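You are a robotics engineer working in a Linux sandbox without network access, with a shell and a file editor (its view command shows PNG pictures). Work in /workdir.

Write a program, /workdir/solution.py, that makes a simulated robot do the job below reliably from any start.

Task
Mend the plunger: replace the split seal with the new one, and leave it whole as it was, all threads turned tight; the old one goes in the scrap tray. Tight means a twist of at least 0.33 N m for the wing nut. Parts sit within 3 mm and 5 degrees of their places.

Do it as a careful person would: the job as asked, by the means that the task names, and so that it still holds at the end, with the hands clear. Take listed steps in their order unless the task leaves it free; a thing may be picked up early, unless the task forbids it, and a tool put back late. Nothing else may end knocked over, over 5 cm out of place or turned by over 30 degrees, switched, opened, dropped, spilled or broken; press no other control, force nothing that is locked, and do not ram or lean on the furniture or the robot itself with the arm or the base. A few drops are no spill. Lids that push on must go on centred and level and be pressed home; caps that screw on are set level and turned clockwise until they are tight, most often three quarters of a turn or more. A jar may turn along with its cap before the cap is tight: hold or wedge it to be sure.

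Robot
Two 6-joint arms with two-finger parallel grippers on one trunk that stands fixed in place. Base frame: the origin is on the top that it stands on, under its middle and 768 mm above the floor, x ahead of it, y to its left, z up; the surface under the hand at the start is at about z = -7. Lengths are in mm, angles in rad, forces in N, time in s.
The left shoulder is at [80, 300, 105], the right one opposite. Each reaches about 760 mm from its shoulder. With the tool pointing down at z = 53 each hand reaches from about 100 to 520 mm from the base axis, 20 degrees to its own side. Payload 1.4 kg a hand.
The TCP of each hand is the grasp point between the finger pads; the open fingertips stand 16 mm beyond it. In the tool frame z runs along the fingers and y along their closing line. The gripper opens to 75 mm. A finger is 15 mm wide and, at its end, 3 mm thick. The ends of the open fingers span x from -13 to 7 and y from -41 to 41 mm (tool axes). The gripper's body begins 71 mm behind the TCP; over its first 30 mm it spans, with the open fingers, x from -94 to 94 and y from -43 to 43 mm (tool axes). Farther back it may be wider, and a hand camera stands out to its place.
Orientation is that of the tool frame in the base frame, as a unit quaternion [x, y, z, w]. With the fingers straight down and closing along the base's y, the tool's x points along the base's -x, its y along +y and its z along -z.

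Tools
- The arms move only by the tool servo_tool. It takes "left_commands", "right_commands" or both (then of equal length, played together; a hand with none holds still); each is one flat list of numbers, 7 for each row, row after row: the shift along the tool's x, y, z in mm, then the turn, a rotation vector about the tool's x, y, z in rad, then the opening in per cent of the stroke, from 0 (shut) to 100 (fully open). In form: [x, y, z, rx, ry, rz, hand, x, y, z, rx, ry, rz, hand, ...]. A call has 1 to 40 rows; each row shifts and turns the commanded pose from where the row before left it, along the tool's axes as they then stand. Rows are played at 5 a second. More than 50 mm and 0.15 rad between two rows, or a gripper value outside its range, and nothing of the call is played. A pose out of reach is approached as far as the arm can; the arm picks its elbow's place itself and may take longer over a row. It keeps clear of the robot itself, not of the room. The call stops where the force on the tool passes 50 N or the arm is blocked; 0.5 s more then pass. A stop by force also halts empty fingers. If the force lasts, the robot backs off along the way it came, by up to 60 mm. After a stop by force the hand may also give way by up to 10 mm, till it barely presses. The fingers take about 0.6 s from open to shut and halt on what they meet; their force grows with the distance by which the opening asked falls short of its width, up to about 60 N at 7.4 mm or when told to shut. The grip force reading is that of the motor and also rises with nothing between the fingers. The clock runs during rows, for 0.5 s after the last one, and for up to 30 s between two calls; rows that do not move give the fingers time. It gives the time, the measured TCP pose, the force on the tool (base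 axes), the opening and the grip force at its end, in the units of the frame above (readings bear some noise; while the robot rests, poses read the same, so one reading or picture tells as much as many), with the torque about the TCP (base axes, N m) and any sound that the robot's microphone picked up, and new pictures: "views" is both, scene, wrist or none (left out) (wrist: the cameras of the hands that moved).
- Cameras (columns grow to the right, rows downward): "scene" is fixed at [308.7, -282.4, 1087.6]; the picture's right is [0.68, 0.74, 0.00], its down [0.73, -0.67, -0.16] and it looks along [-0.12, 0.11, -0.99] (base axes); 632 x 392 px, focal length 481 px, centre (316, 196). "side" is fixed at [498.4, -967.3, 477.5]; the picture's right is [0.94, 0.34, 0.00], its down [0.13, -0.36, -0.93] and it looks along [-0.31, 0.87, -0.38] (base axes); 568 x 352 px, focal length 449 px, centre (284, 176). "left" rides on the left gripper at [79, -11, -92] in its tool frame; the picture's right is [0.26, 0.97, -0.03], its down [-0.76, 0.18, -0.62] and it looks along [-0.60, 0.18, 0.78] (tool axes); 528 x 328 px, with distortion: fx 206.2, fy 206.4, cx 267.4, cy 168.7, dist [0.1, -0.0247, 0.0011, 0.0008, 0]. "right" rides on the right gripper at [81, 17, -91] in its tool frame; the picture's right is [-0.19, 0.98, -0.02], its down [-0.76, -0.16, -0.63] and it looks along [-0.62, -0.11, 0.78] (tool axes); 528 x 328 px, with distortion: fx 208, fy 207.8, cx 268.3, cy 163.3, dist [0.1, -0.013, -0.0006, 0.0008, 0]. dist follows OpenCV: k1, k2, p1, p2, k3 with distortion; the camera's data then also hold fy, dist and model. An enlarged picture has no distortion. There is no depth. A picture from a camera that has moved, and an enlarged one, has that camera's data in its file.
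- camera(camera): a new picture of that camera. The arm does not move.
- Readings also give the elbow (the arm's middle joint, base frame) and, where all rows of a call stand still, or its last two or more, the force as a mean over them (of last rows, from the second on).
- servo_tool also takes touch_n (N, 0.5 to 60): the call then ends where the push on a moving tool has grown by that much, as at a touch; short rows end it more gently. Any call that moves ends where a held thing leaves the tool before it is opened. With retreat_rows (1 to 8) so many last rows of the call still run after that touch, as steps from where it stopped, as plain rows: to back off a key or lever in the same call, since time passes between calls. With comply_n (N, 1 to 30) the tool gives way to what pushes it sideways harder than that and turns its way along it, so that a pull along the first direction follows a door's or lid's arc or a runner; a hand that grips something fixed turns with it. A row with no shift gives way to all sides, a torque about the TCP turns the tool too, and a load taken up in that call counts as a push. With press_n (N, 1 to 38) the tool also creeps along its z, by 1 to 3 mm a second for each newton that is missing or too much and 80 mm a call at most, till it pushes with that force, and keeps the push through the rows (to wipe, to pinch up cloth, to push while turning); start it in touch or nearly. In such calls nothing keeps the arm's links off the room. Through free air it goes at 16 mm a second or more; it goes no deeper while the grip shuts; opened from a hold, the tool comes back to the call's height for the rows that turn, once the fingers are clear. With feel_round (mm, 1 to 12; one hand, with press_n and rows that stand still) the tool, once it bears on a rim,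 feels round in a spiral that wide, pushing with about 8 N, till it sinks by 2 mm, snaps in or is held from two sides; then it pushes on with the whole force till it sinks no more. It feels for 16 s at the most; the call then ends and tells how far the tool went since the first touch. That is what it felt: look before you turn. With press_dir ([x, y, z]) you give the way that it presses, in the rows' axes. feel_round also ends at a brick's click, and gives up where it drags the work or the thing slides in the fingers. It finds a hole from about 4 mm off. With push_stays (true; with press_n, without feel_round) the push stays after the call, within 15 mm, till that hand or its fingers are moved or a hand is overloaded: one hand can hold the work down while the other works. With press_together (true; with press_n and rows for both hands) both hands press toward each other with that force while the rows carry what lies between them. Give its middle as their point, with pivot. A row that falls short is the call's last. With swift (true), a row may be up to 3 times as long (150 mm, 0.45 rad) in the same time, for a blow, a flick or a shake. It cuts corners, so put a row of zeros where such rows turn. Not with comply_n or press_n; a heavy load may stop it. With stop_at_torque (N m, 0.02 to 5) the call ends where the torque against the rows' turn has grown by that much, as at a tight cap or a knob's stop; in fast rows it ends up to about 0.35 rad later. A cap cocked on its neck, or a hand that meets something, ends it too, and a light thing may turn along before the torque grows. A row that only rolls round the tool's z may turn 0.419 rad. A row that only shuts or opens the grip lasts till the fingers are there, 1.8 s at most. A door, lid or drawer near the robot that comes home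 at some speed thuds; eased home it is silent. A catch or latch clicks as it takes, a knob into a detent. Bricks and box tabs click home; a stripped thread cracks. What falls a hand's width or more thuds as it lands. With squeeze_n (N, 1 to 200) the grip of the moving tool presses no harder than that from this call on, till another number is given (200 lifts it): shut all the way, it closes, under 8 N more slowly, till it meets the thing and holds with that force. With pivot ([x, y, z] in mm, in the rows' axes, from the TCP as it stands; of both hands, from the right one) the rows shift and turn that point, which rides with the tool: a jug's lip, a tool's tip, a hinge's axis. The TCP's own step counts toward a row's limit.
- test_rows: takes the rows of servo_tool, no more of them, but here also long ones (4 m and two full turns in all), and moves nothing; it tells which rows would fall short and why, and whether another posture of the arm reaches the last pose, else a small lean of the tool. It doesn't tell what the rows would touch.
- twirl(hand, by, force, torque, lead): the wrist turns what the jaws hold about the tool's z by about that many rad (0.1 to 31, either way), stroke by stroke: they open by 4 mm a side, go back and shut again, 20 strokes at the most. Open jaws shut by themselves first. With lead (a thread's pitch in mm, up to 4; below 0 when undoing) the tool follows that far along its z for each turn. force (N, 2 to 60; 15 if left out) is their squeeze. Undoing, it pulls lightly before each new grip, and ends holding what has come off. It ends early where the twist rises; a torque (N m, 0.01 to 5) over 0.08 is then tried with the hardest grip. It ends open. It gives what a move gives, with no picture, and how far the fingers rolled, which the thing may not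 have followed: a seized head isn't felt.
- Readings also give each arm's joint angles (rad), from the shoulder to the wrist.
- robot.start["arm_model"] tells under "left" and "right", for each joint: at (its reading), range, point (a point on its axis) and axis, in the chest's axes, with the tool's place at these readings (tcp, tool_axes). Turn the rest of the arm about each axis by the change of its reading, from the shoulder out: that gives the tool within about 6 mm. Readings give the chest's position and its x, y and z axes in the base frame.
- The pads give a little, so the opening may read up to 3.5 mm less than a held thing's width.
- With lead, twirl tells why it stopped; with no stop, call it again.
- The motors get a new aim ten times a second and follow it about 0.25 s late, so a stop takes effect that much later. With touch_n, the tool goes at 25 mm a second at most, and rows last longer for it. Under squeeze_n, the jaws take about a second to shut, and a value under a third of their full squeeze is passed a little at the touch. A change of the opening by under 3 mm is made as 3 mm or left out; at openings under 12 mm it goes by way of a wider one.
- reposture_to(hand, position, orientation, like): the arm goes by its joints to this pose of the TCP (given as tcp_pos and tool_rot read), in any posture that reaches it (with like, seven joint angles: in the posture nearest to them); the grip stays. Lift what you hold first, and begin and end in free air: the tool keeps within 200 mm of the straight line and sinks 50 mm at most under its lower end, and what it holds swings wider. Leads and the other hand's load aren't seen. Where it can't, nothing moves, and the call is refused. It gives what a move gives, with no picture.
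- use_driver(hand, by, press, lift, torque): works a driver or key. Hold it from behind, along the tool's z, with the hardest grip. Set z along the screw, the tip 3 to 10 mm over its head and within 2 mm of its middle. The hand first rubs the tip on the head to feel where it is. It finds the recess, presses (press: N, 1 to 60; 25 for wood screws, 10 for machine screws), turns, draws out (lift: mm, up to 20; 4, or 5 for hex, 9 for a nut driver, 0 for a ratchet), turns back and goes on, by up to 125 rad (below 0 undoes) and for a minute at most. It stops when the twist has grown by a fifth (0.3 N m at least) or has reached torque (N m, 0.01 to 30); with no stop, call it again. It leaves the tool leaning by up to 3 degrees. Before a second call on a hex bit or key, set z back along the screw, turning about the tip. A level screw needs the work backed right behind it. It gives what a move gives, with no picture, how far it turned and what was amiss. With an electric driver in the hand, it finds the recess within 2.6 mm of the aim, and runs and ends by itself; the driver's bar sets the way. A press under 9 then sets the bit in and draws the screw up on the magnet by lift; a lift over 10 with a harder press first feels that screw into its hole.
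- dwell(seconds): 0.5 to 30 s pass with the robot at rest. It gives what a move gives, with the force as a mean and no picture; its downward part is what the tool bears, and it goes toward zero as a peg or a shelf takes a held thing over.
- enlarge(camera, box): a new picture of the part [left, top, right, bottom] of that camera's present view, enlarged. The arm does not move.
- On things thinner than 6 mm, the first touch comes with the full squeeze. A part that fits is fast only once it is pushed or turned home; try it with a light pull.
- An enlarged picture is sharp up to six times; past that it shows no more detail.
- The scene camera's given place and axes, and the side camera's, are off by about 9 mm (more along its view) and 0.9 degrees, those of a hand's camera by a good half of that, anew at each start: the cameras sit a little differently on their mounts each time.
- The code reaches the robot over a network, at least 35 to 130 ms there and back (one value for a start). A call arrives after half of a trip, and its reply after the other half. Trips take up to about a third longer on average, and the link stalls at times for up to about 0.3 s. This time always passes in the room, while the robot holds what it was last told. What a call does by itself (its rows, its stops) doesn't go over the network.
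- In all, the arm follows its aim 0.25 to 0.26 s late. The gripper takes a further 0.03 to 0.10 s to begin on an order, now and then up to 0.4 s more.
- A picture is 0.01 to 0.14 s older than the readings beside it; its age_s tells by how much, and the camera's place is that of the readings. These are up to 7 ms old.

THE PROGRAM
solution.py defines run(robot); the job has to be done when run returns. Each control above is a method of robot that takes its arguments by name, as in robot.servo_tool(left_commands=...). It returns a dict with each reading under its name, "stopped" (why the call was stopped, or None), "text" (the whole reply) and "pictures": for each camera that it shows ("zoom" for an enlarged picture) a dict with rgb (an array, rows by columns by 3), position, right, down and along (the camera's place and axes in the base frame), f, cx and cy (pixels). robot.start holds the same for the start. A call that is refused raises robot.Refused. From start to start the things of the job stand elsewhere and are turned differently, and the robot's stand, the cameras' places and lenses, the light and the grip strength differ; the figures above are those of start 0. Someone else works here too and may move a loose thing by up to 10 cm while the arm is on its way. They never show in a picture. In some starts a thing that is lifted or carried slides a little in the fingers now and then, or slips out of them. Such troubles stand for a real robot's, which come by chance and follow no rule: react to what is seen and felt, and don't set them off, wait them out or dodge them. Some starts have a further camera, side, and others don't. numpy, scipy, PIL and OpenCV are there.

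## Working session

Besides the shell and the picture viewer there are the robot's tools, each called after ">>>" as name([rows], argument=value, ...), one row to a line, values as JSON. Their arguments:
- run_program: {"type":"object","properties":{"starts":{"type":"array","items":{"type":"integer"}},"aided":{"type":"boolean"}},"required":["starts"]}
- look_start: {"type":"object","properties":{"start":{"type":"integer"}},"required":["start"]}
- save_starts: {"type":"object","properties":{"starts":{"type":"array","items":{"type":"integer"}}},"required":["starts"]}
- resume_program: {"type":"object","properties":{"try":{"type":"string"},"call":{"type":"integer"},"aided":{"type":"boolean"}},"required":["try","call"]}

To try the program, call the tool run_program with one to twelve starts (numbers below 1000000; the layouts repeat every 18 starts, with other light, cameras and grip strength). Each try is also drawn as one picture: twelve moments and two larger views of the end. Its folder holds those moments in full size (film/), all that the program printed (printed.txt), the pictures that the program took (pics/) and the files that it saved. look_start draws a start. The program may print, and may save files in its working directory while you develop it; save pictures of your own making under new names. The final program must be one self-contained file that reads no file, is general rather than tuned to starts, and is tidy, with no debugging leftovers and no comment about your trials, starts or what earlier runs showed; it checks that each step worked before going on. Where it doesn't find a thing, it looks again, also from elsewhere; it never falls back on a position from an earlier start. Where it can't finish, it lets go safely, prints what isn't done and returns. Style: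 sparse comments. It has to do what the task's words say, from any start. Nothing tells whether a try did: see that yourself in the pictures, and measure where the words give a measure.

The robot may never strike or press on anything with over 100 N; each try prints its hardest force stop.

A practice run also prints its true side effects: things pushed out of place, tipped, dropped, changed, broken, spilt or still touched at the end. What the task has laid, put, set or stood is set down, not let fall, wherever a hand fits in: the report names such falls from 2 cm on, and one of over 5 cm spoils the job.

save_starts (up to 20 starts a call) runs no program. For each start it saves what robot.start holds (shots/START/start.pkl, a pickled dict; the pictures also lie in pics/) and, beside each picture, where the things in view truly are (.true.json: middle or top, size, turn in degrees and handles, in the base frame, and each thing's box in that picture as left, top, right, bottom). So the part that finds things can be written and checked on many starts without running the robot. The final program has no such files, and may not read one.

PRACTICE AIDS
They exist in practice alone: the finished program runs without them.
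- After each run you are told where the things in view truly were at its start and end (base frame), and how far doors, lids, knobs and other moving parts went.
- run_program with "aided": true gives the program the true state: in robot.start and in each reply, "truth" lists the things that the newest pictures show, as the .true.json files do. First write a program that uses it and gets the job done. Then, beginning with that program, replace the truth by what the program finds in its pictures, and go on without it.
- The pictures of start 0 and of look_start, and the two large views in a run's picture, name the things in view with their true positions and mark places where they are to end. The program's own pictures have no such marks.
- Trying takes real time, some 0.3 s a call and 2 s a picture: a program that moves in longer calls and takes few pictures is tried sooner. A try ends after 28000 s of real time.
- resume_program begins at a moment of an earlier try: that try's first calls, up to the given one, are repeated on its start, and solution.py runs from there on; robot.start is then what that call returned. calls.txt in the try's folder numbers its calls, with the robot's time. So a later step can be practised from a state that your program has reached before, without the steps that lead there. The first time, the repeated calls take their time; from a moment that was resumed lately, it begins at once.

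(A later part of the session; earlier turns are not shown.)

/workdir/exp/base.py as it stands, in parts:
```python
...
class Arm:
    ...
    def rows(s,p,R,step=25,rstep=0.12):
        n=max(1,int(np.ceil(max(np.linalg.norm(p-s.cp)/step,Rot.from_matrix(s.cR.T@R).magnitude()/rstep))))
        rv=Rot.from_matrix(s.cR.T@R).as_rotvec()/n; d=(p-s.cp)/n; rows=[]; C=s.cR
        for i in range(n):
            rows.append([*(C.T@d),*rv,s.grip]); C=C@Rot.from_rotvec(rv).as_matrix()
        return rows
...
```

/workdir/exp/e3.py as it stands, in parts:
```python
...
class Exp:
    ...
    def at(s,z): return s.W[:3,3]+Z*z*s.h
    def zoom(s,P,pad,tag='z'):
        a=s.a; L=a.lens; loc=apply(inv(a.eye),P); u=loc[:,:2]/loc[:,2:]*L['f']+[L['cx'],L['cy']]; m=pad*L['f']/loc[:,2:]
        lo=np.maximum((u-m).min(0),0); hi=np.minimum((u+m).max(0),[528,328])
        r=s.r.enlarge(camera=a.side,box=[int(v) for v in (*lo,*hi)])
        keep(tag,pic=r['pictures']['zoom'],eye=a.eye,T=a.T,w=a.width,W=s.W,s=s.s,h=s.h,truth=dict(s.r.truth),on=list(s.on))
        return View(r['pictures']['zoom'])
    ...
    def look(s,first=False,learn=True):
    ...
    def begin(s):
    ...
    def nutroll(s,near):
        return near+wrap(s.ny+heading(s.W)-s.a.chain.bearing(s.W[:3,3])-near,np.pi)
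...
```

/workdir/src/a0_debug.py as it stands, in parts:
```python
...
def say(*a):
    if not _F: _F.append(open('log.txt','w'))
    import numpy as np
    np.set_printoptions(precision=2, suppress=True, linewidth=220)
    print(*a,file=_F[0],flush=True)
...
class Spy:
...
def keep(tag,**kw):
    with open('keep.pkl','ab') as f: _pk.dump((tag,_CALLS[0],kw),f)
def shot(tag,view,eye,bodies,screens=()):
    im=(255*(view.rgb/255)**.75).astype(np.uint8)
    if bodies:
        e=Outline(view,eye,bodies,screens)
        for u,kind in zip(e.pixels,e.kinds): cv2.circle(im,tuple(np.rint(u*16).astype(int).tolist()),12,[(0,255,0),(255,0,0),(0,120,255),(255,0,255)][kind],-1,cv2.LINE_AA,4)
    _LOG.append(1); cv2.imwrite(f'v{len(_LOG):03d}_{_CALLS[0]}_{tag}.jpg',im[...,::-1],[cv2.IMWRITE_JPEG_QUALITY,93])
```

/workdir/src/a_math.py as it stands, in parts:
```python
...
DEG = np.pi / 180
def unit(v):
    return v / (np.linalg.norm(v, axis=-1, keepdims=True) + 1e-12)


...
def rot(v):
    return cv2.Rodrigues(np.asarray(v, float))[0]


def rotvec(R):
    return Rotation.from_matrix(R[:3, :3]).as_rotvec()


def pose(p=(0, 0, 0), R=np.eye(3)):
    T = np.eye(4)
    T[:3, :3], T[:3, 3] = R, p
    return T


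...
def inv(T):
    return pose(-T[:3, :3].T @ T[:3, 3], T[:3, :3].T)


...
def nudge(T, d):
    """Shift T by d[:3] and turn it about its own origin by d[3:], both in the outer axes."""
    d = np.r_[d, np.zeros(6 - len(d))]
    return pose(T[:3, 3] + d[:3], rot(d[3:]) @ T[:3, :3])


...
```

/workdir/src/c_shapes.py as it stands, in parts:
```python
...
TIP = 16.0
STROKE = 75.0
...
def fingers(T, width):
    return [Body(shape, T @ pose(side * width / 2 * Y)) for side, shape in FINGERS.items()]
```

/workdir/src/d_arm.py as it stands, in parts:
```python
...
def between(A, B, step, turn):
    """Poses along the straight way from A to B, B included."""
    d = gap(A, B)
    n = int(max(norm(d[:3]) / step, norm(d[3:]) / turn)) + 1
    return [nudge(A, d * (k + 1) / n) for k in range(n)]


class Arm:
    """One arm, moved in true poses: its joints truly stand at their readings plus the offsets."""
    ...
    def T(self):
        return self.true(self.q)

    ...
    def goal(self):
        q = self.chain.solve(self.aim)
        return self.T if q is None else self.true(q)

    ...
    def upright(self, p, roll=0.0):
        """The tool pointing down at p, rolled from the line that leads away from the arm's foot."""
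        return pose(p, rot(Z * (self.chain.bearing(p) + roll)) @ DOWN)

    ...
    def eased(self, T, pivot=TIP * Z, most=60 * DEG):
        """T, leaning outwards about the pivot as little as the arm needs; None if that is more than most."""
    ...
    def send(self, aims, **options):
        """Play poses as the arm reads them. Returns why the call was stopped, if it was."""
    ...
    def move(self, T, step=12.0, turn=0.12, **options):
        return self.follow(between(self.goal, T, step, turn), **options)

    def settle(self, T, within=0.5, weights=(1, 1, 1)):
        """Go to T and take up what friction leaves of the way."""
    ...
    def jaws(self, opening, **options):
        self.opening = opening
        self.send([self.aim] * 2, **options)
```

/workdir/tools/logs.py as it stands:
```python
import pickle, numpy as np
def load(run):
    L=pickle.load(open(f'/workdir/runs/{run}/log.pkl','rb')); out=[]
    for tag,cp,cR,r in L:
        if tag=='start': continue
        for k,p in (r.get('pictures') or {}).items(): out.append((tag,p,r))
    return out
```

```bash
cd /workdir && cat src/d_arm.py exp/e3.py tools/mk.sh tools/lib.py tools/truths.py
```

```text
# ---------------------------------------------------------------- the arms

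JOINTS = [0, 1, 3, 4, 5, 6]
DOWN = np.diag([-1.0, 1, -1])


class Trouble(Exception):
    """A step did not work."""


class Chain:
    """The kinematics of one arm."""

    def __init__(self, start, side):
        model, chest = start["arm_model"][side], np.array(start["chest position"])
        self.at, self.limits = np.array(model["at"])[JOINTS], np.array(model["range"])[JOINTS].T
        self.points, self.axes = np.array(model["point"])[JOINTS] + chest, unit(np.array(model["axis"])[JOINTS])
        self.home = pose(model["tcp"] + chest, Rotation.from_matrix(np.array(model["tool_axes"]).T).as_matrix())
        self.foot = self.points[0] * [1, 1, 0]
        self.crosses = np.cross(np.eye(3), self.axes[:, None])

    def links(self, q):
        """How each link has moved from the model's posture, for one posture or many."""
        angles = (q - self.at)[..., None, None]
        moves = np.zeros(angles.shape[:-2] + (4, 4))
        R = np.eye(3) + np.sin(angles) * self.crosses + (1 - np.cos(angles)) * (self.crosses @ self.crosses)
        moves[..., :3, :3], moves[..., :3, 3], moves[..., 3, 3] = R, self.points - (R @ self.points[..., None])[..., 0], 1
        for k in range(1, 6):
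            moves[..., k, :, :] = moves[..., k - 1, :, :] @ moves[..., k, :, :]
        return moves

    def tool(self, q):
        return self.links(q)[..., 5, :, :] @ self.home

    def bearing(self, p):
        return np.arctan2(p[1] - self.foot[1], p[0] - self.foot[0])

    def solve(self, T):
        """Joint angles for a tool pose, regardless of their limits; None where it is out of reach."""
        bearing = self.bearing(T[:3, 3])
        roll = wrap(np.arctan2(-T[0, 1], T[1, 1]) - bearing)
        q = np.array([bearing * self.axes[0, 2], 0.3, 1.6, 1.1, 1.57, roll * np.sign(self.axes[5, 2])])
        for _ in range(40):
            moves = self.links(q)
            now = moves[5] @ self.home
            miss = gap(now, T) * [1, 1, 1, 200, 200, 200]
            if norm(miss) < 0.01:
                return q
            axes = (moves[:, :3, :3] @ self.axes[..., None])[..., 0]
            points = (moves[:, :3, :3] @ self.points[..., None])[..., 0] + moves[:, :3, 3]
            slopes = np.c_[np.cross(axes, now[:3, 3] - points), 200 * axes]
            step = np.linalg.solve(slopes @ slopes.T + np.eye(6), slopes @ miss)
            q = q + step * min(1, 0.5 / np.abs(step).max())
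        return None


def between(A, B, step, turn):
    """Poses along the straight way from A to B, B included."""
    d = gap(A, B)
    n = int(max(norm(d[:3]) / step, norm(d[3:]) / turn)) + 1
    return [nudge(A, d * (k + 1) / n) for k in range(n)]


class Arm:
    """One arm, moved in true poses: its joints truly stand at their readings plus the offsets."""

    def __init__(self, robot, side):
        self.robot, self.side, self.chain = robot, side, Chain(robot.start, side)
        self.offsets = np.zeros(6)
        self.take(robot.start)
        self.aim, self.opening = self.read, self.width
        self.lens = robot.start["pictures"][side]
        self.mount = inv(self.read) @ View(self.lens).T

    def take(self, reply):
        def get(name):
            return np.array(reply[f"{self.side}_{name}"], float)
        self.reply = reply
        self.read = pose(get("tcp_pos"), Rotation.from_quat(get("tool_rot")).as_matrix())
        self.q = self.chain.solve(self.read)
        if self.q is None:
            self.q = get("joint angles")[JOINTS]
        self.width, self.force, self.torque = float(get("width")), get("wrist_force"), get("torque")

    def true(self, q):
        return self.chain.tool(q + self.offsets)

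    @property
    def T(self):
        return self.true(self.q)

    @property
    def eye(self):
        return self.T @ self.mount

    @property
    def goal(self):
        q = self.chain.solve(self.aim)
        return self.T if q is None else self.true(q)

    def joints(self, T, margin=0.02):
        """The joint readings for a true pose, or None where the arm cannot take it."""
        q = self.chain.solve(T)
        if q is not None:
            q = q - self.offsets
            if (q > self.chain.limits[0] + margin).all() and (q < self.chain.limits[1] - margin).all():
                return q
        return None

    def upright(self, p, roll=0.0):
        """The tool pointing down at p, rolled from the line that leads away from the arm's foot."""
        return pose(p, rot(Z * (self.chain.bearing(p) + roll)) @ DOWN)

    def roll(self, T):
        return wrap(np.arctan2(-T[0, 1], T[1, 1]) - self.chain.bearing(T[:3, 3]))

    def lean(self, T, angle, pivot=TIP * Z):
        about = apply(T, pivot)
        return pose(about, rot(np.cross(unit((about - self.chain.foot) * [1, 1, 0]), Z) * angle)) @ pose(-about) @ T

    def eased(self, T, pivot=TIP * Z, most=60 * DEG):
        """T, leaning outwards about the pivot as little as the arm needs; None if that is more than most."""
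        angle = 0.0
        while angle <= most:
            if self.joints(self.lean(T, angle, pivot)) is not None:
                return self.lean(T, angle, pivot)
            angle += 0.7 * DEG + angle / 8
        return None

    def send(self, aims, **options):
        """Play poses as the arm reads them. Returns why the call was stopped, if it was."""
        rows, ends, last = [], [], self.aim
        for aim in aims:
            for T in between(last, aim, 45, 0.145):
                step = inv(last) @ T
                rows.append([*step[:3, 3], *rotvec(step), np.clip(self.opening / STROKE * 100, 0, 100)])
                ends.append(T)
                last = T
        for k in range(0, len(rows), 40):
            self.take(self.robot.servo_tool(**{f"{self.side}_commands": np.ravel(rows[k:k + 40]).tolist()}, **options))
            self.aim = ends[k:k + 40][-1]
            trace(self, len(rows), options)  # DEBUG
            if self.reply["stopped"]:
                self.aim = self.read
                break
        return self.reply["stopped"]

    def follow(self, poses, **options):
        postures = [self.joints(T, -0.2) for T in poses]
        if any(q is None for q in postures):
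            raise Trouble("the arm cannot reach")
        low, high = self.chain.limits
        return self.send(self.chain.tool(np.clip(postures, low + 0.01, high - 0.01)), **options)

    def move(self, T, step=12.0, turn=0.12, **options):
        return self.follow(between(self.goal, T, step, turn), **options)

    def settle(self, T, within=0.5, weights=(1, 1, 1)):
        """Go to T and take up what friction leaves of the way."""
        self.move(T)
        for _ in range(5):
            miss = gap(self.T, T) * np.r_[weights, 0.5, 0.5, 0.5]
            if norm(miss[:3]) < within or norm(gap(self.goal, T)[:3]) > 5:
                break
            self.move(nudge(self.goal, miss))
        return gap(self.T, T)

    def jaws(self, opening, **options):
        self.opening = opening
        self.send([self.aim] * 2, **options)

from scipy.optimize import least_squares
SEAL=seal_shape(ANY); FOL=follower_shape(); NUT=nut_shape()
class Exp:
    def __init__(s,robot):
        s.r=robot=Spy(robot); T=robot.truth; z0=T['new seal']['foot_top_z'][0]
        s.W0=s.W=pose([*T['split seal']['centre'][:2],z0],rot(Z*DEG*T['split seal']['yaw']))
        s.s=sum(T['split seal']['size'][:2]+T['brass follower']['size'][:2])/200; s.k=(T['brass follower']['foot_top_z'][1]-z0)/97/s.s
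        s.ny=DEG*(T['wing nut']['yaw']-T['split seal']['yaw']); s.gapz=1.0
        s.a=Arm(robot,'right' if s.W[1,3]<0 else 'left'); s.looks=[]; s.on=['seal','fol','nut']
    @property
    def h(s): return s.s*s.k
    def at(s,z): return s.W[:3,3]+Z*z*s.h
    def zoom(s,P,pad,tag='z'):
        a=s.a; L=a.lens; loc=apply(inv(a.eye),P); u=loc[:,:2]/loc[:,2:]*L['f']+[L['cx'],L['cy']]; m=pad*L['f']/loc[:,2:]
        lo=np.maximum((u-m).min(0),0); hi=np.minimum((u+m).max(0),[528,328])
        r=s.r.enlarge(camera=a.side,box=[int(v) for v in (*lo,*hi)])
        keep(tag,pic=r['pictures']['zoom'],eye=a.eye,T=a.T,w=a.width,W=s.W,s=s.s,h=s.h,truth=dict(s.r.truth),on=list(s.on))
        return View(r['pictures']['zoom'])
    def bodies(s,k=0,dz=0,dy=0):
        h=s.h*(1+k); sc=(s.s,s.s,h); B=[Body(STAND,s.W,sc)]
        if 'seal' in s.on: B.append(Body(SEAL,s.W@pose(Z*68*h),sc))
        if 'fol' in s.on: B.append(Body(FOL,s.W@pose(Z*71.9*h),sc))
        if 'nut' in s.on: B.append(Body(NUT,s.W@pose(Z*(97*h+s.gapz+dz))@spin(s.ny+dy),sc))
        return B
    def calib_fingers(s):
        a=s.a; v=s.zoom(apply(a.T,[[0,y,z] for y in(-42,42) for z in (16,-25)]),12)
        st=lambda x:[(v,nudge(a.mount,x),fingers(np.eye(4),a.width),())]; sp=[3.5,3.5,3.5,.005,.005,.005]
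        x,sc=search(st,sp,slacks=(3,1.5)); x,met,c=fit(st,sp,x,(1.2,.6,.3)); shot('fing',*st(x)[0]); a.mount=s.M0=nudge(a.mount,x); say('fingers',six(x),sc,met)
    def look(s,first=False,learn=True):
        a=s.a; eye=a.eye; sc=[s.s,s.s,s.h]
        vs=[s.zoom(apply(s.W,np.vstack([OBLONG*[69,42,5],[0,0,115]])*sc),18 if first else 6,'all')]
        if not first: vs.append(s.zoom(apply(s.W,np.vstack([OBLONG*[22,22,75],OBLONG*[18,18,117]])*sc),4,'top'))
        F=fingers(np.eye(4),a.width)
        def st(x):
            e=nudge(eye,x[:6]); return [(v,e,s.bodies(*x[6:]),fingers(e@inv(a.mount),a.width)) for v in vs]
        sp=[8,8,6,.04,.04,.05,.05,1.5,.1] if first else [2,2,2,.01,.01,.01,.01,1.5,.2]
        x,score=search(lambda x:st(x)[:1],sp,slacks=(5,2.5,1.2) if first else (2.5,1.2)); x,met,c=fit(st,sp,x)
        shot('look',*st(x)[-1]); s.k*=1+x[6]/(1+len(s.looks)); s.gapz+=x[7]; s.ny+=x[8]
        E=inv(s.W)@nudge(eye,x[:6]); E[:3,3]/=s.s
        say('look tcp off',six(gap(a.T,nudge(eye,x[:6])@inv(a.mount))),f'score {score:.2f} met {met:.2f} k {s.k:.3f} gap {s.gapz:.1f} ny {(s.ny+heading(s.W))/DEG:.0f}',s.r.truth['wing nut'])
        s.seen=eye@inv(nudge(eye,x[:6]))@s.W
        if not learn: return
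        s.looks.append((a.q,E)); s0=s.s
        sig=np.r_[np.array([1.2,.8,1,1.4,1.4,2.7])*DEG,.4,.4,.4,.003,.003,.003,12,12,6,.05,.05]
        def res(y):
            y=y*sig; W=nudge(s.W0,[*y[12:15],0,0,y[15]]); M=inv(nudge(np.eye(4),y[6:12])@s.M0)
            return np.concatenate([gap(a.chain.tool(q+y[:6]),W@pose(E[:3,3]*s0*(1+y[16]),E[:3,:3])@M)/[.6,.6,.6,.003,.003,.004] for q,E in s.looks]+[y/sig])
        y=least_squares(res,np.zeros(17)).x*sig
        a.offsets=y[:6]; a.mount=nudge(np.eye(4),y[6:12])@s.M0; s.W=nudge(s.W0,[*y[12:15],0,0,y[15]]); s.s*=1+y[16]
        s.seen=a.eye@inv(pose(E[:3,3]*s.s,E[:3,:3]))
        say('  calib',y[:6]/DEG,six(y[6:12]),y[12:15],y[15]/DEG,s.s,s.h)
    def begin(s):
        a=s.a
        a.move(a.eased(a.upright(a.T[:3,3]+[-40,0,30])),step=30)
        a.move(a.eased(a.upright([260,a.T[1,3],170])),step=30)
        a.move(a.eased(a.upright(s.at(117)+Z*(TIP+25))),step=30)
        s.calib_fingers(); s.look(True)
        for roll in (80,-80,0):
            a.move(a.eased(a.upright(s.at(117)+Z*(TIP+5),0)))
            a.move(a.eased(a.upright(s.at(117)+Z*(TIP+5),roll*DEG))); s.look()
    def turn(s,c,roll1,lead,rate=.14,**kw):
        a=s.a; r0=a.roll(a.goal); n=int(abs(roll1-r0)/rate)+1
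        return a.follow([a.eased(a.upright(c+Z*lead*(r-r0)/2/np.pi,r)) for r in np.linspace(r0,roll1,n+1)[1:]],**kw)
    def nutroll(s,near):
        return near+wrap(s.ny+heading(s.W)-s.a.chain.bearing(s.W[:3,3])-near,np.pi)
def run(robot):
    e=Exp(robot); a=e.a; e.begin()
    for i in range(8):
        r0=e.nutroll(-20*DEG); r1=90*DEG; c=e.at(97)+Z*(e.gapz+1.8+TIP)
        a.jaws(60); e.turn(a.goal[:3,3],r0,0); a.settle(a.upright(c,r0)); e.look(learn=False)
        a.jaws(0,squeeze_n=30); w=a.width
        shot('grip',e.zoom([c-Z*10],25),a.eye,fingers(a.T,a.width))
        e.turn(c,r0+.5,3,rate=.1); e.turn(a.goal[:3,3],r1,3); e.ny+=r1-r0; e.gapz+=3*(r1-r0)/6.28
        z=a.T[2,3]; g=a.goal; a.move(nudge(g,Z*7)); say('pull',a.T[2,3]-z)
        if a.T[2,3]-z>4: break
        a.move(g)
    a.move(a.eased(nudge(a.goal,Z*15))); e.on.remove('nut'); e.look(learn=False)
    shot('held',e.zoom([a.T[:3,3]-Z*10],25,'held'),a.eye,fingers(a.T,a.width))
cd /workdir; cat src/a0_debug.py src/a_math.py src/b_edges.py src/c_shapes.py src/d_arm.py "$@" > solution.py
import sys,glob,time,pickle; sys.path[:0]=['/workdir/tools','/workdir/exp']
from logs import load; from montage import montage; from truths import truth,start
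for _f in sorted(glob.glob('/workdir/src/*.py')): exec(compile(open(_f).read(),_f,'exec'))
np.set_printoptions(precision=2, suppress=True, linewidth=200)
def draw(view,eye,bodies,screens=(),k=1):
    im=cv2.resize(view.rgb,None,fx=k,fy=k,interpolation=cv2.INTER_CUBIC)
    im=(255*(im/255)**.75).astype(np.uint8)
    if not bodies: return im
    e=Outline(view,eye,bodies,screens)
    for u,kind in zip(e.pixels,e.kinds): cv2.circle(im,tuple(np.rint(((u+.5)*k-.5)*16).astype(int).tolist()),14,[(0,255,0),(255,0,0),(0,120,255),(255,0,255)][kind],-1,cv2.LINE_AA,4)
    return im
def wide(p):
    if p.get('dist') is None: return View(p)
    f=p['f']*1.08; K=np.array([[p['f'],0,p['cx']-.5],[0,p['fy'],p['cy']-.5],[0,0,1]]); N=K.copy(); N[0,0]=N[1,1]=f
    m=cv2.initUndistortRectifyMap(K,np.array(p['dist'],float),None,N,p['rgb'].shape[1::-1],cv2.CV_32FC1)
    return View({**p,'f':f,'rgb':cv2.remap(p['rgb'],*m,cv2.INTER_LINEAR,borderMode=cv2.BORDER_REPLICATE)})
import json,glob,pickle,sys
import numpy as np
def truth(n):
    T={}
    for f in glob.glob(f'/workdir/shots/{n}/pics/*.true.json'):
        for t in json.load(open(f))['things']: T[t['name']]=t
    return T
def start(n): return pickle.load(open(f'/workdir/shots/{n}/start.pkl','rb'))
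if __name__=='__main__':
  for n in map(int,sys.argv[1:]):
    T=truth(n); s=start(n)
    print(n,list(s['pictures']),'scene',s['pictures']['scene']['position'],s['pictures']['scene']['f'],s['pictures']['scene']['rgb'].shape, s['left_tcp_pos'],s['right_tcp_pos'])
    for k in ['wing nut','brass follower','split seal','new seal','scrap tray','leaflet']:
        t=T.get(k)
        if t: print('    ',k,[int(v) for v in t['centre']],[int(v) for v in t['size']],t['yaw'],t['tilt'],t['foot_top_z'])
    print('     other',[(k,[int(v) for v in t.get('centre',t.get('top'))]) for k,t in T.items() if k not in ['wing nut','brass follower','split seal','new seal','scrap tray','leaflet','pump scrap']])
```

View /workdir/start0/pics/000_scene.png

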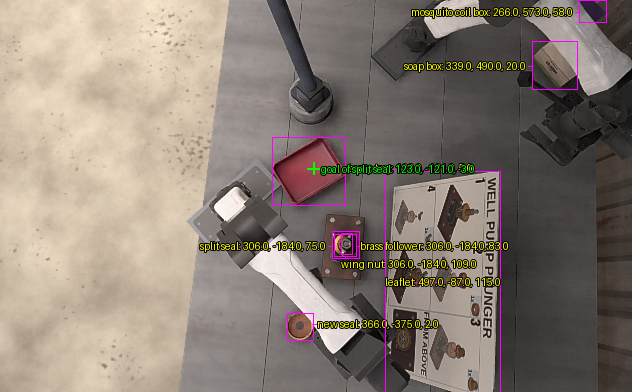

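View /workdir/start0/pics/000_side.png

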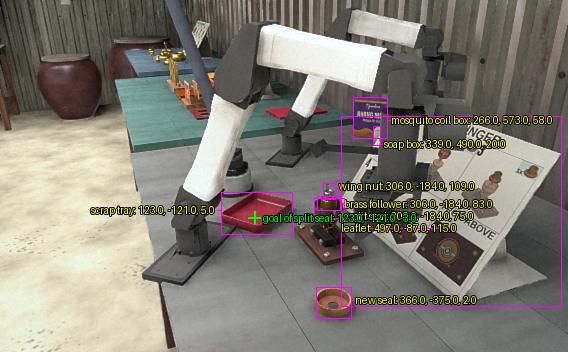

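```bash
cd /workdir && ls runs runs/007_start14 | head -80; grep -n "#" runs/007_start14/log.txt | cut -c1-190 | sed -n 10,50p
```

```text
runs:
002_start0
004_start16
006_start10
006_start14
006_start15
006_start16
007_start14

runs/007_start14:
calls.txt
film
film.png
keep.pkl
log.txt
pics
printed.txt
solution.py
v001_4_fing.jpg
v002_5_look.jpg
v003_9_look.jpg
v004_13_look.jpg
v005_17_look.jpg
v006_24_look.jpg
v007_26_grip.jpg
v008_37_look.jpg
v009_39_grip.jpg
v010_51_look.jpg
v011_53_grip.jpg
v012_66_look.jpg
v013_68_grip.jpg
v014_79_look.jpg
v015_81_grip.jpg
v016_92_look.jpg
v017_94_grip.jpg
v018_104_look.jpg
v019_106_grip.jpg
v020_116_look.jpg
v021_118_grip.jpg
v022_125_look.jpg
v023_126_held.jpg
19:   #18 t=21 jaws<run n=2 p=[224.2 -67.6 119.6] roll=0 err=[-0.1 -0.4 -0.4 | -0.2 0.1 -0.2] F=[-0.1 -1.  -0.8] T=[-0.01  0.   -0.01] w=60.0 g=0.2   
20:   #19 t=23 turn<run n=4 p=[224.1 -65.9 118.5] roll=29 err=[-0.2 1.3 -1.5 | -0.3 0.0 -0.4] F=[2.7 3.8 1.7] T=[-0.06 -0.01 -0.04] w=60.0 g=0.0   
21:   #20 t=24 settle<run n=2 p=[224.1 -65.8 100.9] roll=29 err=[-0.0 1.3 1.9 | 0.2 -0.2 -0.1] F=[0.7 0.9 1.7] T=[ 0.    0.04 -0.02] w=60.0 g=0.0   
22:   #21 t=24 settle<run n=1 p=[223.4 -68.   96.7] roll=29 err=[-0.7 0.4 -0.4 | -0.2 -0.1 -0.2] F=[1.  0.2 0.7] T=[-0.01  0.01 -0.03] w=60.0 g=0.1   
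23:   #22 t=25 settle<run n=1 p=[224.3 -67.2  99. ] roll=30 err=[-0.6 0.3 -0.4 | -0.1 -0.2 -0.3] F=[-1.3 -1.6 -1.1] T=[-0.02  0.   -0.02] w=60.0 g=0.1   
25:   #25 t=28 jaws<run n=2 p=[224.2 -66.9  99. ] roll=30 err=[-0.7 0.6 -0.4 | -0.1 -0.2 -0.1] F=[0.3 0.6 0.8] T=[-0.03  0.09 -0.02] w=16.0 g=26.1 {'squeeze_n': 30}  
26:   #27 t=30 turn<run n=5 p=[224.  -66.3  99.2] roll=58 err=[-0.1 0.7 -0.1 | -0.1 -0.1 -0.4] F=[1.3 1.8 1.3] T=[-0.11  0.03 -0.06] w=16.0 g=25.9   
27:   #28 t=31 turn<run n=4 p=[224.6 -66.7  99.2] roll=89 err=[0.5 0.3 -0.3 | -0.3 0.0 -0.7] F=[-0.4  0.4 -0.3] T=[ 0.12 -0.08 -0.07] w=16.0 g=26.2   
28:   #29 t=32 run<<module> n=1 p=[223.7 -67.5  99.3] roll=90 err=[-0.4 -0.5 -7.2 | -0.5 0.1 -0.4] F=[-1.5 -4.  -8.2] T=[ 0.11 -0.12 -0.05] w=16.0 g=25.9   
30:   #30 t=33 run<<module> n=1 p=[224.3 -66.3  99. ] roll=89 err=[0.2 0.7 -0.5 | -0.3 0.0 -0.4] F=[1.1 1.5 3.3] T=[-0.03  0.05  0.01] w=16.0 g=26.5   
31:   #31 t=34 jaws<run n=2 p=[223.9 -67.4  98.9] roll=90 err=[-0.2 -0.4 -0.6 | -0.3 0.0 -0.1] F=[ 0.4 -0.8 -1.1] T=[ 0.04  0.03 -0.01] w=59.6 g=0.1   
32:   #32 t=40 turn<run n=23 p=[223.5 -66.1  98.9] roll=-90 err=[-0.7 1.0 -0.7 | -0.3 -0.0 0.1] F=[-0.8  0.3  0.2] T=[ 0.02 -0.01  0.03] w=59.6 g=0.0   
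33:   #33 t=40 settle<run n=1 p=[223.2 -66.   98.9] roll=-90 err=[-0.9 1.1 -0.7 | -0.3 0.1 0.2] F=[0.3 0.7 0.6] T=[ 0.02 -0.01 -0.01] w=59.6 g=0.0   
34:   #34 t=41 settle<run n=1 p=[224.7 -66.7  98.9] roll=-90 err=[-0.3 1.5 -1.4 | -0.4 0.1 0.1] F=[ 0.3  1.1 -0.2] T=[ 0.03  0.01 -0.04] w=59.6 g=0.1   
35:   #35 t=42 settle<run n=1 p=[223.8 -67.2  99.7] roll=-90 err=[-0.7 1.3 -1.3 | -0.4 0.1 0.0] F=[ 0.   1.  -0.1] T=[ 0.   -0.02  0.02] w=59.6 g=0.0   
37:   #38 t=45 jaws<run n=2 p=[223.8 -66.9 100.6] roll=-90 err=[-0.7 1.6 -0.5 | -0.0 -0.2 0.0] F=[ 0.2 -0.7  0.3] T=[ 0.07 -0.04 -0.04] w=16.0 g=26.0 {'squeeze_n': 30}  
38:   #40 t=47 turn<run n=5 p=[223.  -66.3 100.9] roll=-63 err=[-1.1 0.8 1.0 | 0.2 -0.2 -1.0] F=[-1.  -1.7  0.1] T=[-0.14 -0.05 -0.05] w=16.0 g=26.2   
39:   #41 t=51 turn<run n=19 p=[223.9 -66.4 102.2] roll=89 err=[-0.1 0.6 1.0 | -0.4 -0.3 -0.8] F=[-0.7  1.8  0.8] T=[-0.02 -0.05 -0.04] w=16.0 g=26.0   
40:   #42 t=52 run<<module> n=1 p=[223.9 -67.4 102.8] roll=89 err=[-0.2 -0.4 -5.4 | -0.7 -0.1 -0.7] F=[-0.1 -2.1 -5.5] T=[ 0.01 -0.07 -0.09] w=16.0 g=26.2   
42:   #43 t=53 run<<module> n=1 p=[224.2 -66.3 102.2] roll=89 err=[0.1 0.7 1.0 | -0.5 -0.2 -0.7] F=[0.5 1.7 1.5] T=[-0.04  0.02 -0.02] w=16.0 g=26.0   
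43:   #44 t=54 jaws<run n=2 p=[223.3 -66.5 101.8] roll=90 err=[-0.8 0.5 0.6 | -0.5 -0.0 -0.2] F=[-0.4  1.   0.2] T=[-0.01 -0.02 -0.01] w=60.2 g=0.1   
44:   #45 t=59 turn<run n=23 p=[223.1 -64.  101.1] roll=-91 err=[-0.9 3.1 -0.1 | -0.3 -0.0 0.6] F=[3.2 2.  1.1] T=[-0.01  0.01  0.04] w=60.2 g=0.1   
45:   #46 t=60 settle<run n=1 p=[223.3 -65.  101. ] roll=-91 err=[-0.8 2.1 0.2 | -0.3 -0.0 0.2] F=[0.5 0.1 0.6] T=[ 0.02  0.06 -0.01] w=60.2 g=0.0   
46:   #47 t=61 settle<run n=1 p=[223.7 -66.5 100.5] roll=-91 err=[-1.3 2.6 -0.0 | -0.3 -0.1 0.2] F=[0.4 0.3 0.3] T=[-0.01  0.03 -0.03] w=60.2 g=0.0   
47:   #48 t=62 settle<run n=1 p=[224.7 -67.4 100.5] roll=-91 err=[-0.7 2.3 -0.3 | -0.5 -0.1 0.1] F=[0.5 0.7 0.2] T=[ 0.02 -0.04 -0.04] w=60.2 g=0.0   
48:   #49 t=62 settle<run n=1 p=[224.2 -67.  100.5] roll=-90 err=[-0.7 2.4 -0.5 | -0.7 -0.1 0.3] F=[ 1.  -0.5  0.3] T=[ 0.    0.   -0.04] w=60.2 g=0.0   
50:   #52 t=66 jaws<run n=2 p=[224.2 -66.9 101.1] roll=-91 err=[-0.7 2.5 0.1 | -0.1 -0.1 0.1] F=[-0.7 -0.6  0.7] T=[ 0.03 -0.03 -0.06] w=16.0 g=25.8 {'squeeze_n': 30}  
51:   #54 t=67 turn<run n=5 p=[223.1 -66.3 101.4] roll=-63 err=[-1.0 0.8 0.5 | -0.2 0.1 -0.4] F=[-1.4 -1.   0. ] T=[-0.05 -0.06 -0.06] w=16.0 g=25.1   
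52:   #55 t=72 turn<run n=19 p=[224.3 -66.2 102.5] roll=89 err=[0.2 0.8 0.3 | -0.5 -0.2 -0.8] F=[1.5 0.6 0.7] T=[ 0.05  0.02 -0.07] w=16.0 g=25.7   
53:   #56 t=72 run<<module> n=1 p=[223.6 -66.8 102.9] roll=89 err=[-0.5 0.2 -6.3 | -0.7 0.1 -0.7] F=[-0.9 -5.  -6.7] T=[ 0.16 -0.08 -0.05] w=16.0 g=25.6   
55:   #57 t=73 run<<module> n=1 p=[224.1 -66.  102.8] roll=89 err=[-0.0 1.0 0.6 | -0.8 0.0 -0.4] F=[1.7 2.1 2.3] T=[0.13 0.02 0.  ] w=16.0 g=25.6   
56:   #58 t=74 jaws<run n=2 p=[223.4 -65.5 102.2] roll=90 err=[-0.7 1.5 -0.0 | -0.4 0.1 -0.1] F=[1.2 0.8 0. ] T=[-0.05 -0.01 -0.02] w=60.4 g=0.1   
57:   #59 t=80 turn<run n=23 p=[222.3 -63.7 102.3] roll=-91 err=[-1.7 3.4 0.1 | -0.4 0.1 0.6] F=[-2.3 -2.6 -0.6] T=[ 0.02 -0.02  0.04] w=60.4 g=0.1   
58:   #60 t=80 settle<run n=1 p=[222.6 -63.6 102.2] roll=-91 err=[-1.5 3.5 0.8 | -0.3 -0.0 0.3] F=[1.1 1.2 0.2] T=[0.   0.   0.02] w=60.4 g=0.1   
59:   #61 t=81 settle<run n=1 p=[224.2 -66.8 100.8] roll=-91 err=[-1.5 3.7 0.3 | -0.5 0.1 0.3] F=[2.8 3.2 0.6] T=[ 0.04 -0.01 -0.04] w=60.4 g=0.1   
60:   #62 t=82 settle<run n=1 p=[224.5 -66.4 101.4] roll=-90 err=[-1.1 4.4 0.3 | -0.4 -0.0 0.4] F=[-0.1  1.1  0.5] T=[-0.01 -0.03  0.02] w=60.4 g=0.1   
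61:   #63 t=83 settle<run n=1 p=[224.4 -66.4 102.1] roll=-90 err=[-0.9 5.1 1.1 | -0.5 -0.2 0.5] F=[-0.8  1.2  0.6] T=[-0.01 -0.01 -0.01] w=60.4 g=0.1   
62:   #64 t=84 settle<run n=1 p=[224.1 -68.2 101.5] roll=-91 err=[-0.9 4.0 1.2 | -0.3 0.1 0.2] F=[0.5 0.5 0.5] T=[-0.02  0.02 -0.02] w=60.4 g=0.1   
64:   #67 t=87 jaws<run n=2 p=[224.5 -67.6 101.8] roll=-91 err=[-0.5 4.5 1.5 | 0.2 -0.3 0.4] F=[1.  2.5 1. ] T=[-0.08  0.11  0.03] w=16.0 g=26.4 {'squeeze_n': 30}  
65:   #69 t=88 turn<run n=5 p=[223.8 -66.4 102.2] roll=-63 err=[-0.3 0.7 0.7 | -0.4 -0.3 -0.4] F=[-2.7 -4.1 -0.1] T=[ 0.1  -0.12 -0.05] w=16.0 g=26.7   
66:   #70 t=93 turn<run n=19 p=[223.6 -66.  103.6] roll=89 err=[-0.5 1.0 0.7 | -0.8 0.0 -0.4] F=[-0.5 -0.4  0.1] T=[ 0.13 -0.09 -0.04] w=16.0 g=26.4   
```

```bash
cd /workdir && cat > exp/e4.py <<'EOF'

def run(robot):
    robot=Spy(robot); a=Arm(robot,'right')
    a.move(a.eased(a.upright(a.T[:3,3]+[-40,0,30])),step=30)
    a.move(a.eased(a.upright([290,-300,130])),step=30)
    base=a.aim.copy()
    def about(p,axis,ang): return base@pose(p,rot(unit(np.array(axis,float))*ang))@pose(-np.array(p,float))
    for name,p,axis in (('pure',(0,0,0),(0,0,1)),('piv',(0,10,0),(0,0,1)),('tilt',(0,0,0),(0.06,0,1)),('small',(0,2,0),(0.02,0,1))):
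        say(name)
        for i in range(3):
            a.send([about(p,axis,t) for t in np.linspace(0,1.4,11)[1:]])
            a.send([about(p,axis,t) for t in np.linspace(1.4,-1.4,21)[1:]])
            a.send([about(p,axis,t) for t in np.linspace(-1.4,0,11)[1:]])
    say('jaws')
    for i in range(3):
        a.jaws(0,squeeze_n=30); a.jaws(60)
    say('steps')
    for d in ([3,0,0],[-3,0,0],[0,3,0],[0,-3,0],[0,0,3],[0,0,-3])*2:
        a.send([nudge(a.aim,d)])
    r=robot.enlarge(camera='right',box=[0,0,528,328]); keep('full',pic=r['pictures']['zoom']); say(r['text'])
    r=robot.enlarge(camera='scene',box=[0,0,632,392]); keep('full',pic=r['pictures']['zoom']); say(r['text'])
    r=robot.camera(camera='right'); keep('cam',pic=r['pictures']['right']); say(r['text'])
EOF
sh tools/mk.sh exp/e4.py
```

```text
(no output)
```

>>> run_program(starts=[14], aided=true)

```text
start 14: the program ran to its end; ended at 143 s after 59 calls; force stops 0; side effects: none; picture: runs/008_start14/film.png
truly, at the start (base frame, mm): new seal middle [215.0, -244.0, 3.0], turned -107.0 degrees; brass follower middle [220.0, -67.0, 70.0], turned -96.0 degrees; wing nut middle [220.0, -67.0, 90.0], turned -96.0 degrees; split seal middle [220.0, -67.0, 63.0], turned -96.0 degrees; pump scrap top [158.0, 85.0, -1.0], turned -118.0 degrees; soap box middle [618.0, 258.0, 22.0], turned -52.0 degrees; leaflet middle [534.0, -60.0, 116.0], turned -80.0 degrees; pump barrel middle [464.0, -580.0, 118.0], turned -123.0 degrees; mosquito coil box middle [664.0, 386.0, 13.0], turned -78.0 degrees; scrap tray middle [158.0, 85.0, 6.0], turned -118.0 degrees
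truly, at the end (base frame, mm): new seal middle [215.0, -244.0, 3.0], turned -107.0 degrees; brass follower middle [220.0, -67.0, 70.0], turned -96.0 degrees; wing nut middle [220.0, -67.0, 90.0], turned -96.0 degrees; split seal middle [220.0, -67.0, 63.0], turned -96.0 degrees; pump scrap top [158.0, 85.0, -1.0], turned -118.0 degrees; soap box middle [618.0, 258.0, 22.0], turned -52.0 degrees; mosquito coil box middle [664.0, 386.0, 13.0], turned -78.0 degrees; pump barrel middle [464.0, -580.0, 118.0], turned -123.0 degrees; scrap tray middle [158.0, 85.0, 6.0], turned -118.0 degrees; leaflet middle [534.0, -60.0, 116.0], turned -80.0 degrees
```

```bash
cd /workdir && sed -E 's/ t=[0-9]+ [^ ]+ n=[0-9]+ p=\[[^]]*\]//; s/ T=\[.*//' runs/008_start14/log.txt | cut -c1-250 | head -90
```

```text
   #1 roll=-0 err=[1.4 0.8 -0.8 | -0.2 -0.0 -0.2] F=[5.1 0.3 0.9]
   #2 roll=-0 err=[2.1 1.2 0.1 | -0.1 0.3 -0.0] F=[3.5 0.7 0.2]
pure
   #3 roll=-80 err=[1.4 -0.3 0.0 | -0.2 -0.0 0.2] F=[ 1.2 -0.6 -0.5]
   #4 roll=80 err=[1.3 -1.0 -1.0 | -0.0 -0.3 -0.4] F=[0.8 0.4 0.1]
   #5 roll=0 err=[-0.1 0.4 0.0 | -0.1 0.1 0.2] F=[ 0.5 -0.7  0.8]
   #6 roll=-80 err=[1.1 0.5 0.1 | -0.2 -0.0 0.4] F=[ 0.4 -0.3  0.5]
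   #7 roll=80 err=[0.8 -0.7 -0.5 | -0.0 -0.2 -0.6] F=[ 1.3 -0.8  0.3]
   #8 roll=0 err=[-0.7 0.4 -0.1 | 0.2 0.1 0.1] F=[2.1 1.4 0.6]
   #9 roll=-80 err=[1.2 -0.1 -0.7 | 0.0 -0.3 0.2] F=[-1.5  1.2 -0.6]
   #10 roll=80 err=[1.2 0.4 0.7 | -0.0 -0.3 -0.2] F=[ 2.3 -0.4  0.9]
   #11 roll=0 err=[-0.6 0.1 -0.4 | -0.1 0.1 0.3] F=[-2.7 -0.4 -2.1]
piv
   #12 roll=-82 err=[1.0 0.4 -0.2 | -0.1 -0.1 0.4] F=[ 0.8 -1.1  0.1]
   #13 roll=78 err=[1.4 0.2 -0.9 | 0.0 0.2 -0.2] F=[3.3 0.1 0.9]
   #14 roll=0 err=[0.1 0.0 -0.2 | -0.0 0.0 0.3] F=[0.  0.  0.4]
   #15 roll=-82 err=[1.4 0.1 0.8 | -0.1 -0.3 0.5] F=[ 4.  -0.5  1.6]
   #16 roll=78 err=[1.0 0.1 -0.6 | -0.1 0.1 -0.2] F=[-1.  -0.8 -1. ]
   #17 roll=0 err=[0.6 -0.4 -0.4 | 0.1 -0.1 0.3] F=[1.6 0.6 0.9]
   #18 roll=-82 err=[1.5 0.8 -0.2 | 0.0 -0.2 0.4] F=[ 2.1 -1.7  1.2]
   #19 roll=78 err=[1.5 -0.0 -0.2 | 0.0 0.0 -0.2] F=[2.6 1.  1.8]
   #20 roll=0 err=[0.2 1.3 -0.5 | -0.0 0.1 0.3] F=[-0.7  0.7  0.1]
tilt
   #21 roll=-80 err=[1.1 0.4 -0.3 | -0.0 0.0 0.3] F=[ 3.7 -0.1  1.7]
   #22 roll=80 err=[0.4 -1.0 -0.4 | -0.2 0.1 -0.4] F=[-1.3 -0.2 -1. ]
   #23 roll=0 err=[-1.0 0.4 -0.3 | 0.2 0.0 0.1] F=[-3.8  1.2 -1.8]
   #24 roll=-80 err=[1.6 0.7 -0.7 | 0.0 0.1 0.3] F=[0.  0.1 0.8]
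   #25 roll=80 err=[1.7 -0.5 -0.7 | -0.1 -0.1 -0.2] F=[1.  0.2 0.3]
   #26 roll=-0 err=[0.2 0.9 0.3 | 0.2 -0.1 0.0] F=[3.3 1.5 1.5]
   #27 roll=-80 err=[1.6 0.1 -0.6 | -0.1 0.1 0.2] F=[2.3 0.1 0.2]
   #28 roll=80 err=[1.5 -0.5 -0.5 | -0.2 -0.1 -0.5] F=[-0.5 -0.7 -0.2]
   #29 roll=-0 err=[-0.5 0.5 0.2 | 0.1 -0.1 0.1] F=[ 1.5  1.1 -0.2]
small
   #30 roll=-80 err=[1.1 -0.4 0.5 | 0.2 -0.1 0.2] F=[ 1.1 -1.   0.5]
   #31 roll=80 err=[1.5 -0.7 0.8 | 0.2 -0.0 -0.1] F=[ 1.8 -0.2  0.6]
   #32 roll=0 err=[-0.8 0.1 -0.1 | 0.1 -0.2 0.1] F=[0.8 0.  0.9]
   #33 roll=-80 err=[0.4 -0.8 0.2 | 0.1 -0.1 0.2] F=[ 2.7 -0.3  1.4]
   #34 roll=80 err=[0.0 -0.9 0.3 | -0.1 -0.1 -0.2] F=[ 1.3 -0.8 -0.2]
   #35 roll=0 err=[-0.6 -1.2 -0.3 | 0.1 -0.1 0.0] F=[-2.3  0.7 -1.4]
   #36 roll=-80 err=[1.5 -1.0 -0.3 | -0.2 -0.0 0.1] F=[-0.5  0.4 -0.1]
   #37 roll=80 err=[0.4 -2.0 -0.3 | -0.3 0.0 -0.0] F=[-1.  -1.2 -0.8]
   #38 roll=1 err=[-0.2 -2.8 -0.5 | 0.1 -0.1 0.1] F=[-2.5  0.7 -1.7]
jaws
   #39 roll=1 err=[-0.6 -2.3 -0.5 | -0.0 0.0 0.1] F=[ 0.4  0.9 -0.2]
   #40 roll=1 err=[-0.6 -2.3 -0.5 | -0.0 0.0 0.1] F=[-0.3 -0.2  0.5]
   #41 roll=1 err=[-0.6 -2.4 -0.5 | -0.0 0.0 0.1] F=[ 0.2 -0.1 -0.2]
   #42 roll=1 err=[-0.6 -2.1 -0.4 | -0.0 0.0 0.1] F=[ 0.5  0.1 -0.1]
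   #43 roll=0 err=[-0.6 -2.2 -0.4 | 0.0 0.0 -0.1] F=[0.6 0.1 0.1]
   #44 roll=0 err=[-0.6 -2.3 -0.4 | 0.0 0.0 -0.1] F=[-0.3 -0.3  0.7]
steps
   #45 roll=1 err=[-1.3 -2.7 0.5 | 0.0 0.0 -0.1] F=[-3.2 -0.3 -2.1]
   #46 roll=0 err=[1.8 -1.4 0.2 | 0.0 0.0 0.0] F=[ 1.3 -0.2  0.5]
   #47 roll=-0 err=[0.5 -2.6 0.0 | 0.0 0.1 -0.1] F=[ 0.8 -0.1 -1.8]
   #48 roll=0 err=[0.9 -1.7 0.1 | 0.0 0.0 -0.1] F=[-0.4  0.9  1.2]
   #49 roll=0 err=[-0.6 -1.7 -1.6 | 0.0 0.3 -0.1] F=[-2.6  0.2 -2.1]
   #50 roll=0 err=[0.9 -1.5 0.8 | 0.0 -0.1 0.0] F=[0.6 0.1 0.9]
   #51 roll=0 err=[-1.0 -1.9 0.7 | 0.0 0.0 0.0] F=[-0.8  0.9 -0.9]
   #52 roll=0 err=[0.4 -1.8 -0.8 | 0.0 0.1 -0.1] F=[1.8 0.5 0. ]
   #53 roll=-0 err=[0.2 -2.4 -0.6 | 0.0 0.2 -0.1] F=[-0.3 -0.8 -0.8]
   #54 roll=0 err=[0.3 -1.2 -0.4 | 0.0 0.1 0.0] F=[ 1.1  0.2 -0.4]
   #55 roll=0 err=[-0.8 -1.0 -2.2 | 0.0 0.3 0.0] F=[ 0.4  0.5 -0.4]
   #56 roll=0 err=[-0.1 -0.8 -0.5 | 0.0 0.1 0.0] F=[ 0.8 -0.5  0.2]
1.06 times; it has an f, cx and cy of its own
1.00 times; it has an f, cx and cy of its own
taken
```

```bash
cd /workdir && sed -n 28,33p runs/008_start14/calls.txt | cut -c1-400; export OMP_NUM_THREADS=1; python3 - <<'EOF'
import pickle
f=open('/workdir/runs/008_start14/keep.pkl','rb')
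try:
    while 1:
        t,c,k=pickle.load(f); p=k['pic']; print(t,{a:(b if a!='rgb' else b.shape) for a,b in p.items()})
except EOFError: pass
EOF
ls runs/008_start14/pics
```

```text
28 87.3 s servo_tool
29 89.8 s servo_tool
30 92.4 s servo_tool
31 97.0 s servo_tool
32 99.5 s servo_tool
33 102.1 s servo_tool
full {'position': array([ 212.8, -285. ,  220.2]), 'right': array([0.1361, 0.9901, 0.0354]), 'down': array([ 0.7763, -0.1288,  0.6171]), 'along': array([ 0.6156, -0.0565, -0.7861]), 'f': 201.6, 'cx': 269.0, 'cy': 162.1, 'age_s': 0.026, 'rgb': (328, 528, 3)}
full {'position': array([  30.5, -222.2,  969.8]), 'right': array([ 0.716 , -0.6982,  0.    ]), 'down': array([-0.6755, -0.6927, -0.2528]), 'along': array([ 0.1765,  0.181 , -0.9675]), 'f': 400.3, 'cx': 316.0, 'cy': 196.0, 'age_s': 0.077, 'rgb': (392, 632, 3)}
cam {'position': array([ 212.8, -285. ,  220.2]), 'right': array([0.1361, 0.9901, 0.0354]), 'down': array([ 0.7764, -0.1288,  0.617 ]), 'along': array([ 0.6155, -0.0564, -0.7861]), 'f': 190.4, 'cx': 270.3, 'cy': 161.5, 'fy': 190.5, 'dist': array([ 0.1   , -0.0209,  0.0008,  0.0009,  0.    ]), 'model': 'radial', 'age_s': 0.014, 'rgb': (328, 528, 3)}
000_left.json
000_left.png
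000_right.json
000_right.png
000_scene.json
000_scene.png
000_side.json
000_side.png
077_zoom.json
077_zoom.png
078_zoom.json
078_zoom.png
079_right.json
079_right.png
```

```bash
cd /workdir && python3 - <<'EOF'
s=open('src/d_arm.py').read()
old=s[s.index("            for T in between(last, aim, 45, 0.145):"):s.index("        for k in range(0, len(rows), 40):")]
new='''            for T in between(last, aim, 45, 0.145):
                step = inv(last) @ T
                shift, turn = step[:3, 3].round(1), rotvec(step).round(3)
                rows.append([*shift, *turn, np.clip(self.opening / STROKE * 100, 0, 100)])
                last = last @ pose(shift, rot(turn))
                ends.append(last)
'''
open('src/d_arm.py','w').write(s.replace(old,new))
s=open('exp/e3.py').read()
open('exp/expbase.py','w').write(s[:s.index('def run(robot):')])
EOF
cat > exp/e5.py <<'EOF'
def run(robot):
    e=Exp(robot); a=e.a; e.begin(); pitch=1.27
    for i in range(24):
        r0=e.nutroll(-20*DEG); r1=90*DEG; c=e.at(97)+Z*(e.gapz+1.8+TIP)
        a.jaws(60); e.turn(a.goal[:3,3],r0,0); a.settle(a.upright(c,r0),0.7)
        if i%2==0: e.look(learn=False)
        a.jaws(0,squeeze_n=30); w=a.width
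        e.turn(c+Z*2,r1,pitch); e.ny+=r1-r0; e.gapz+=pitch*(r1-r0)/6.28
        z=a.T[2,3]; g=a.goal; a.move(nudge(g,Z*6)); say('pull',i,a.T[2,3]-z,a.T[2,3]-c[2],e.gapz)
        if a.T[2,3]-z>4: break
        a.move(nudge(g,-2*Z))
    a.move(a.eased(nudge(a.goal,Z*15))); e.on.remove('nut'); e.look(learn=False)
    shot('held',e.zoom([a.T[:3,3]-Z*10],25,'held'),a.eye,fingers(a.T,a.width))
EOF
sh tools/mk.sh exp/expbase.py exp/e5.py
```

```text
(no output)
```

>>> run_program(starts=[14,16], aided=true)

```text
start 14: the program ran to its end; ended at 336 s after 197 calls; force stops 0; side effects: pump nut is still touched; picture: runs/009_start14/film.png
truly, at the start (base frame, mm): new seal middle [215.0, -244.0, 3.0], turned -107.0 degrees; brass follower middle [220.0, -67.0, 70.0], turned -96.0 degrees; wing nut middle [220.0, -67.0, 90.0], turned -96.0 degrees; split seal middle [220.0, -67.0, 63.0], turned -96.0 degrees; pump scrap top [158.0, 85.0, -1.0], turned -118.0 degrees; soap box middle [618.0, 258.0, 22.0], turned -52.0 degrees; leaflet middle [534.0, -60.0, 116.0], turned -80.0 degrees; pump barrel middle [464.0, -580.0, 118.0], turned -123.0 degrees; mosquito coil box middle [664.0, 386.0, 13.0], turned -78.0 degrees; scrap tray middle [158.0, 85.0, 6.0], turned -118.0 degrees
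truly, at the end (base frame, mm): new seal middle [215.0, -244.0, 3.0], turned -107.0 degrees; brass follower middle [220.0, -67.0, 70.0], turned -96.0 degrees; wing nut middle [220.0, -68.0, 119.0], turned -36.0 degrees; split seal middle [220.0, -67.0, 63.0], turned -96.0 degrees; pump scrap top [158.0, 85.0, -1.0], turned -118.0 degrees; scrap tray middle [158.0, 85.0, 6.0], turned -118.0 degrees; soap box middle [618.0, 258.0, 22.0], turned -52.0 degrees; mosquito coil box middle [664.0, 386.0, 13.0], turned -78.0 degrees; leaflet middle [534.0, -60.0, 116.0], turned -80.0 degrees

start 16: the program ran to its end; ended at 280 s after 169 calls; force stops 0; side effects: pump nut is still touched; picture: runs/009_start16/film.png
truly, at the start (base frame, mm): new seal middle [205.0, -226.0, 6.0], turned 170.0 degrees; brass follower middle [265.0, -31.0, 82.0], turned -87.0 degrees; wing nut middle [265.0, -31.0, 105.0], turned 68.0 degrees; split seal middle [265.0, -31.0, 74.0], turned -87.0 degrees; pump scrap top [306.0, 236.0, 2.0], turned -89.0 degrees; scrap tray middle [306.0, 236.0, 11.0], turned -89.0 degrees; soap box middle [714.0, 347.0, 28.0], turned -41.0 degrees; leaflet middle [591.0, 18.0, 132.0], turned -88.0 degrees; pump barrel middle [690.0, -442.0, 140.0], turned 175.0 degrees; mosquito coil box middle [719.0, 523.0, 62.0], turned -46.0 degrees
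truly, at the end (base frame, mm): new seal middle [205.0, -226.0, 6.0], turned 170.0 degrees; brass follower middle [265.0, -31.0, 82.0], turned -87.0 degrees; wing nut middle [263.0, -32.0, 132.0], turned 142.0 degrees; split seal middle [265.0, -31.0, 74.0], turned -87.0 degrees; pump scrap top [306.0, 236.0, 2.0], turned -89.0 degrees; scrap tray middle [306.0, 236.0, 11.0], turned -89.0 degrees; leaflet middle [591.0, 18.0, 132.0], turned -88.0 degrees; soap box middle [714.0, 347.0, 28.0], turned -41.0 degrees; mosquito coil box middle [719.0, 523.0, 62.0], turned -46.0 degrees
```

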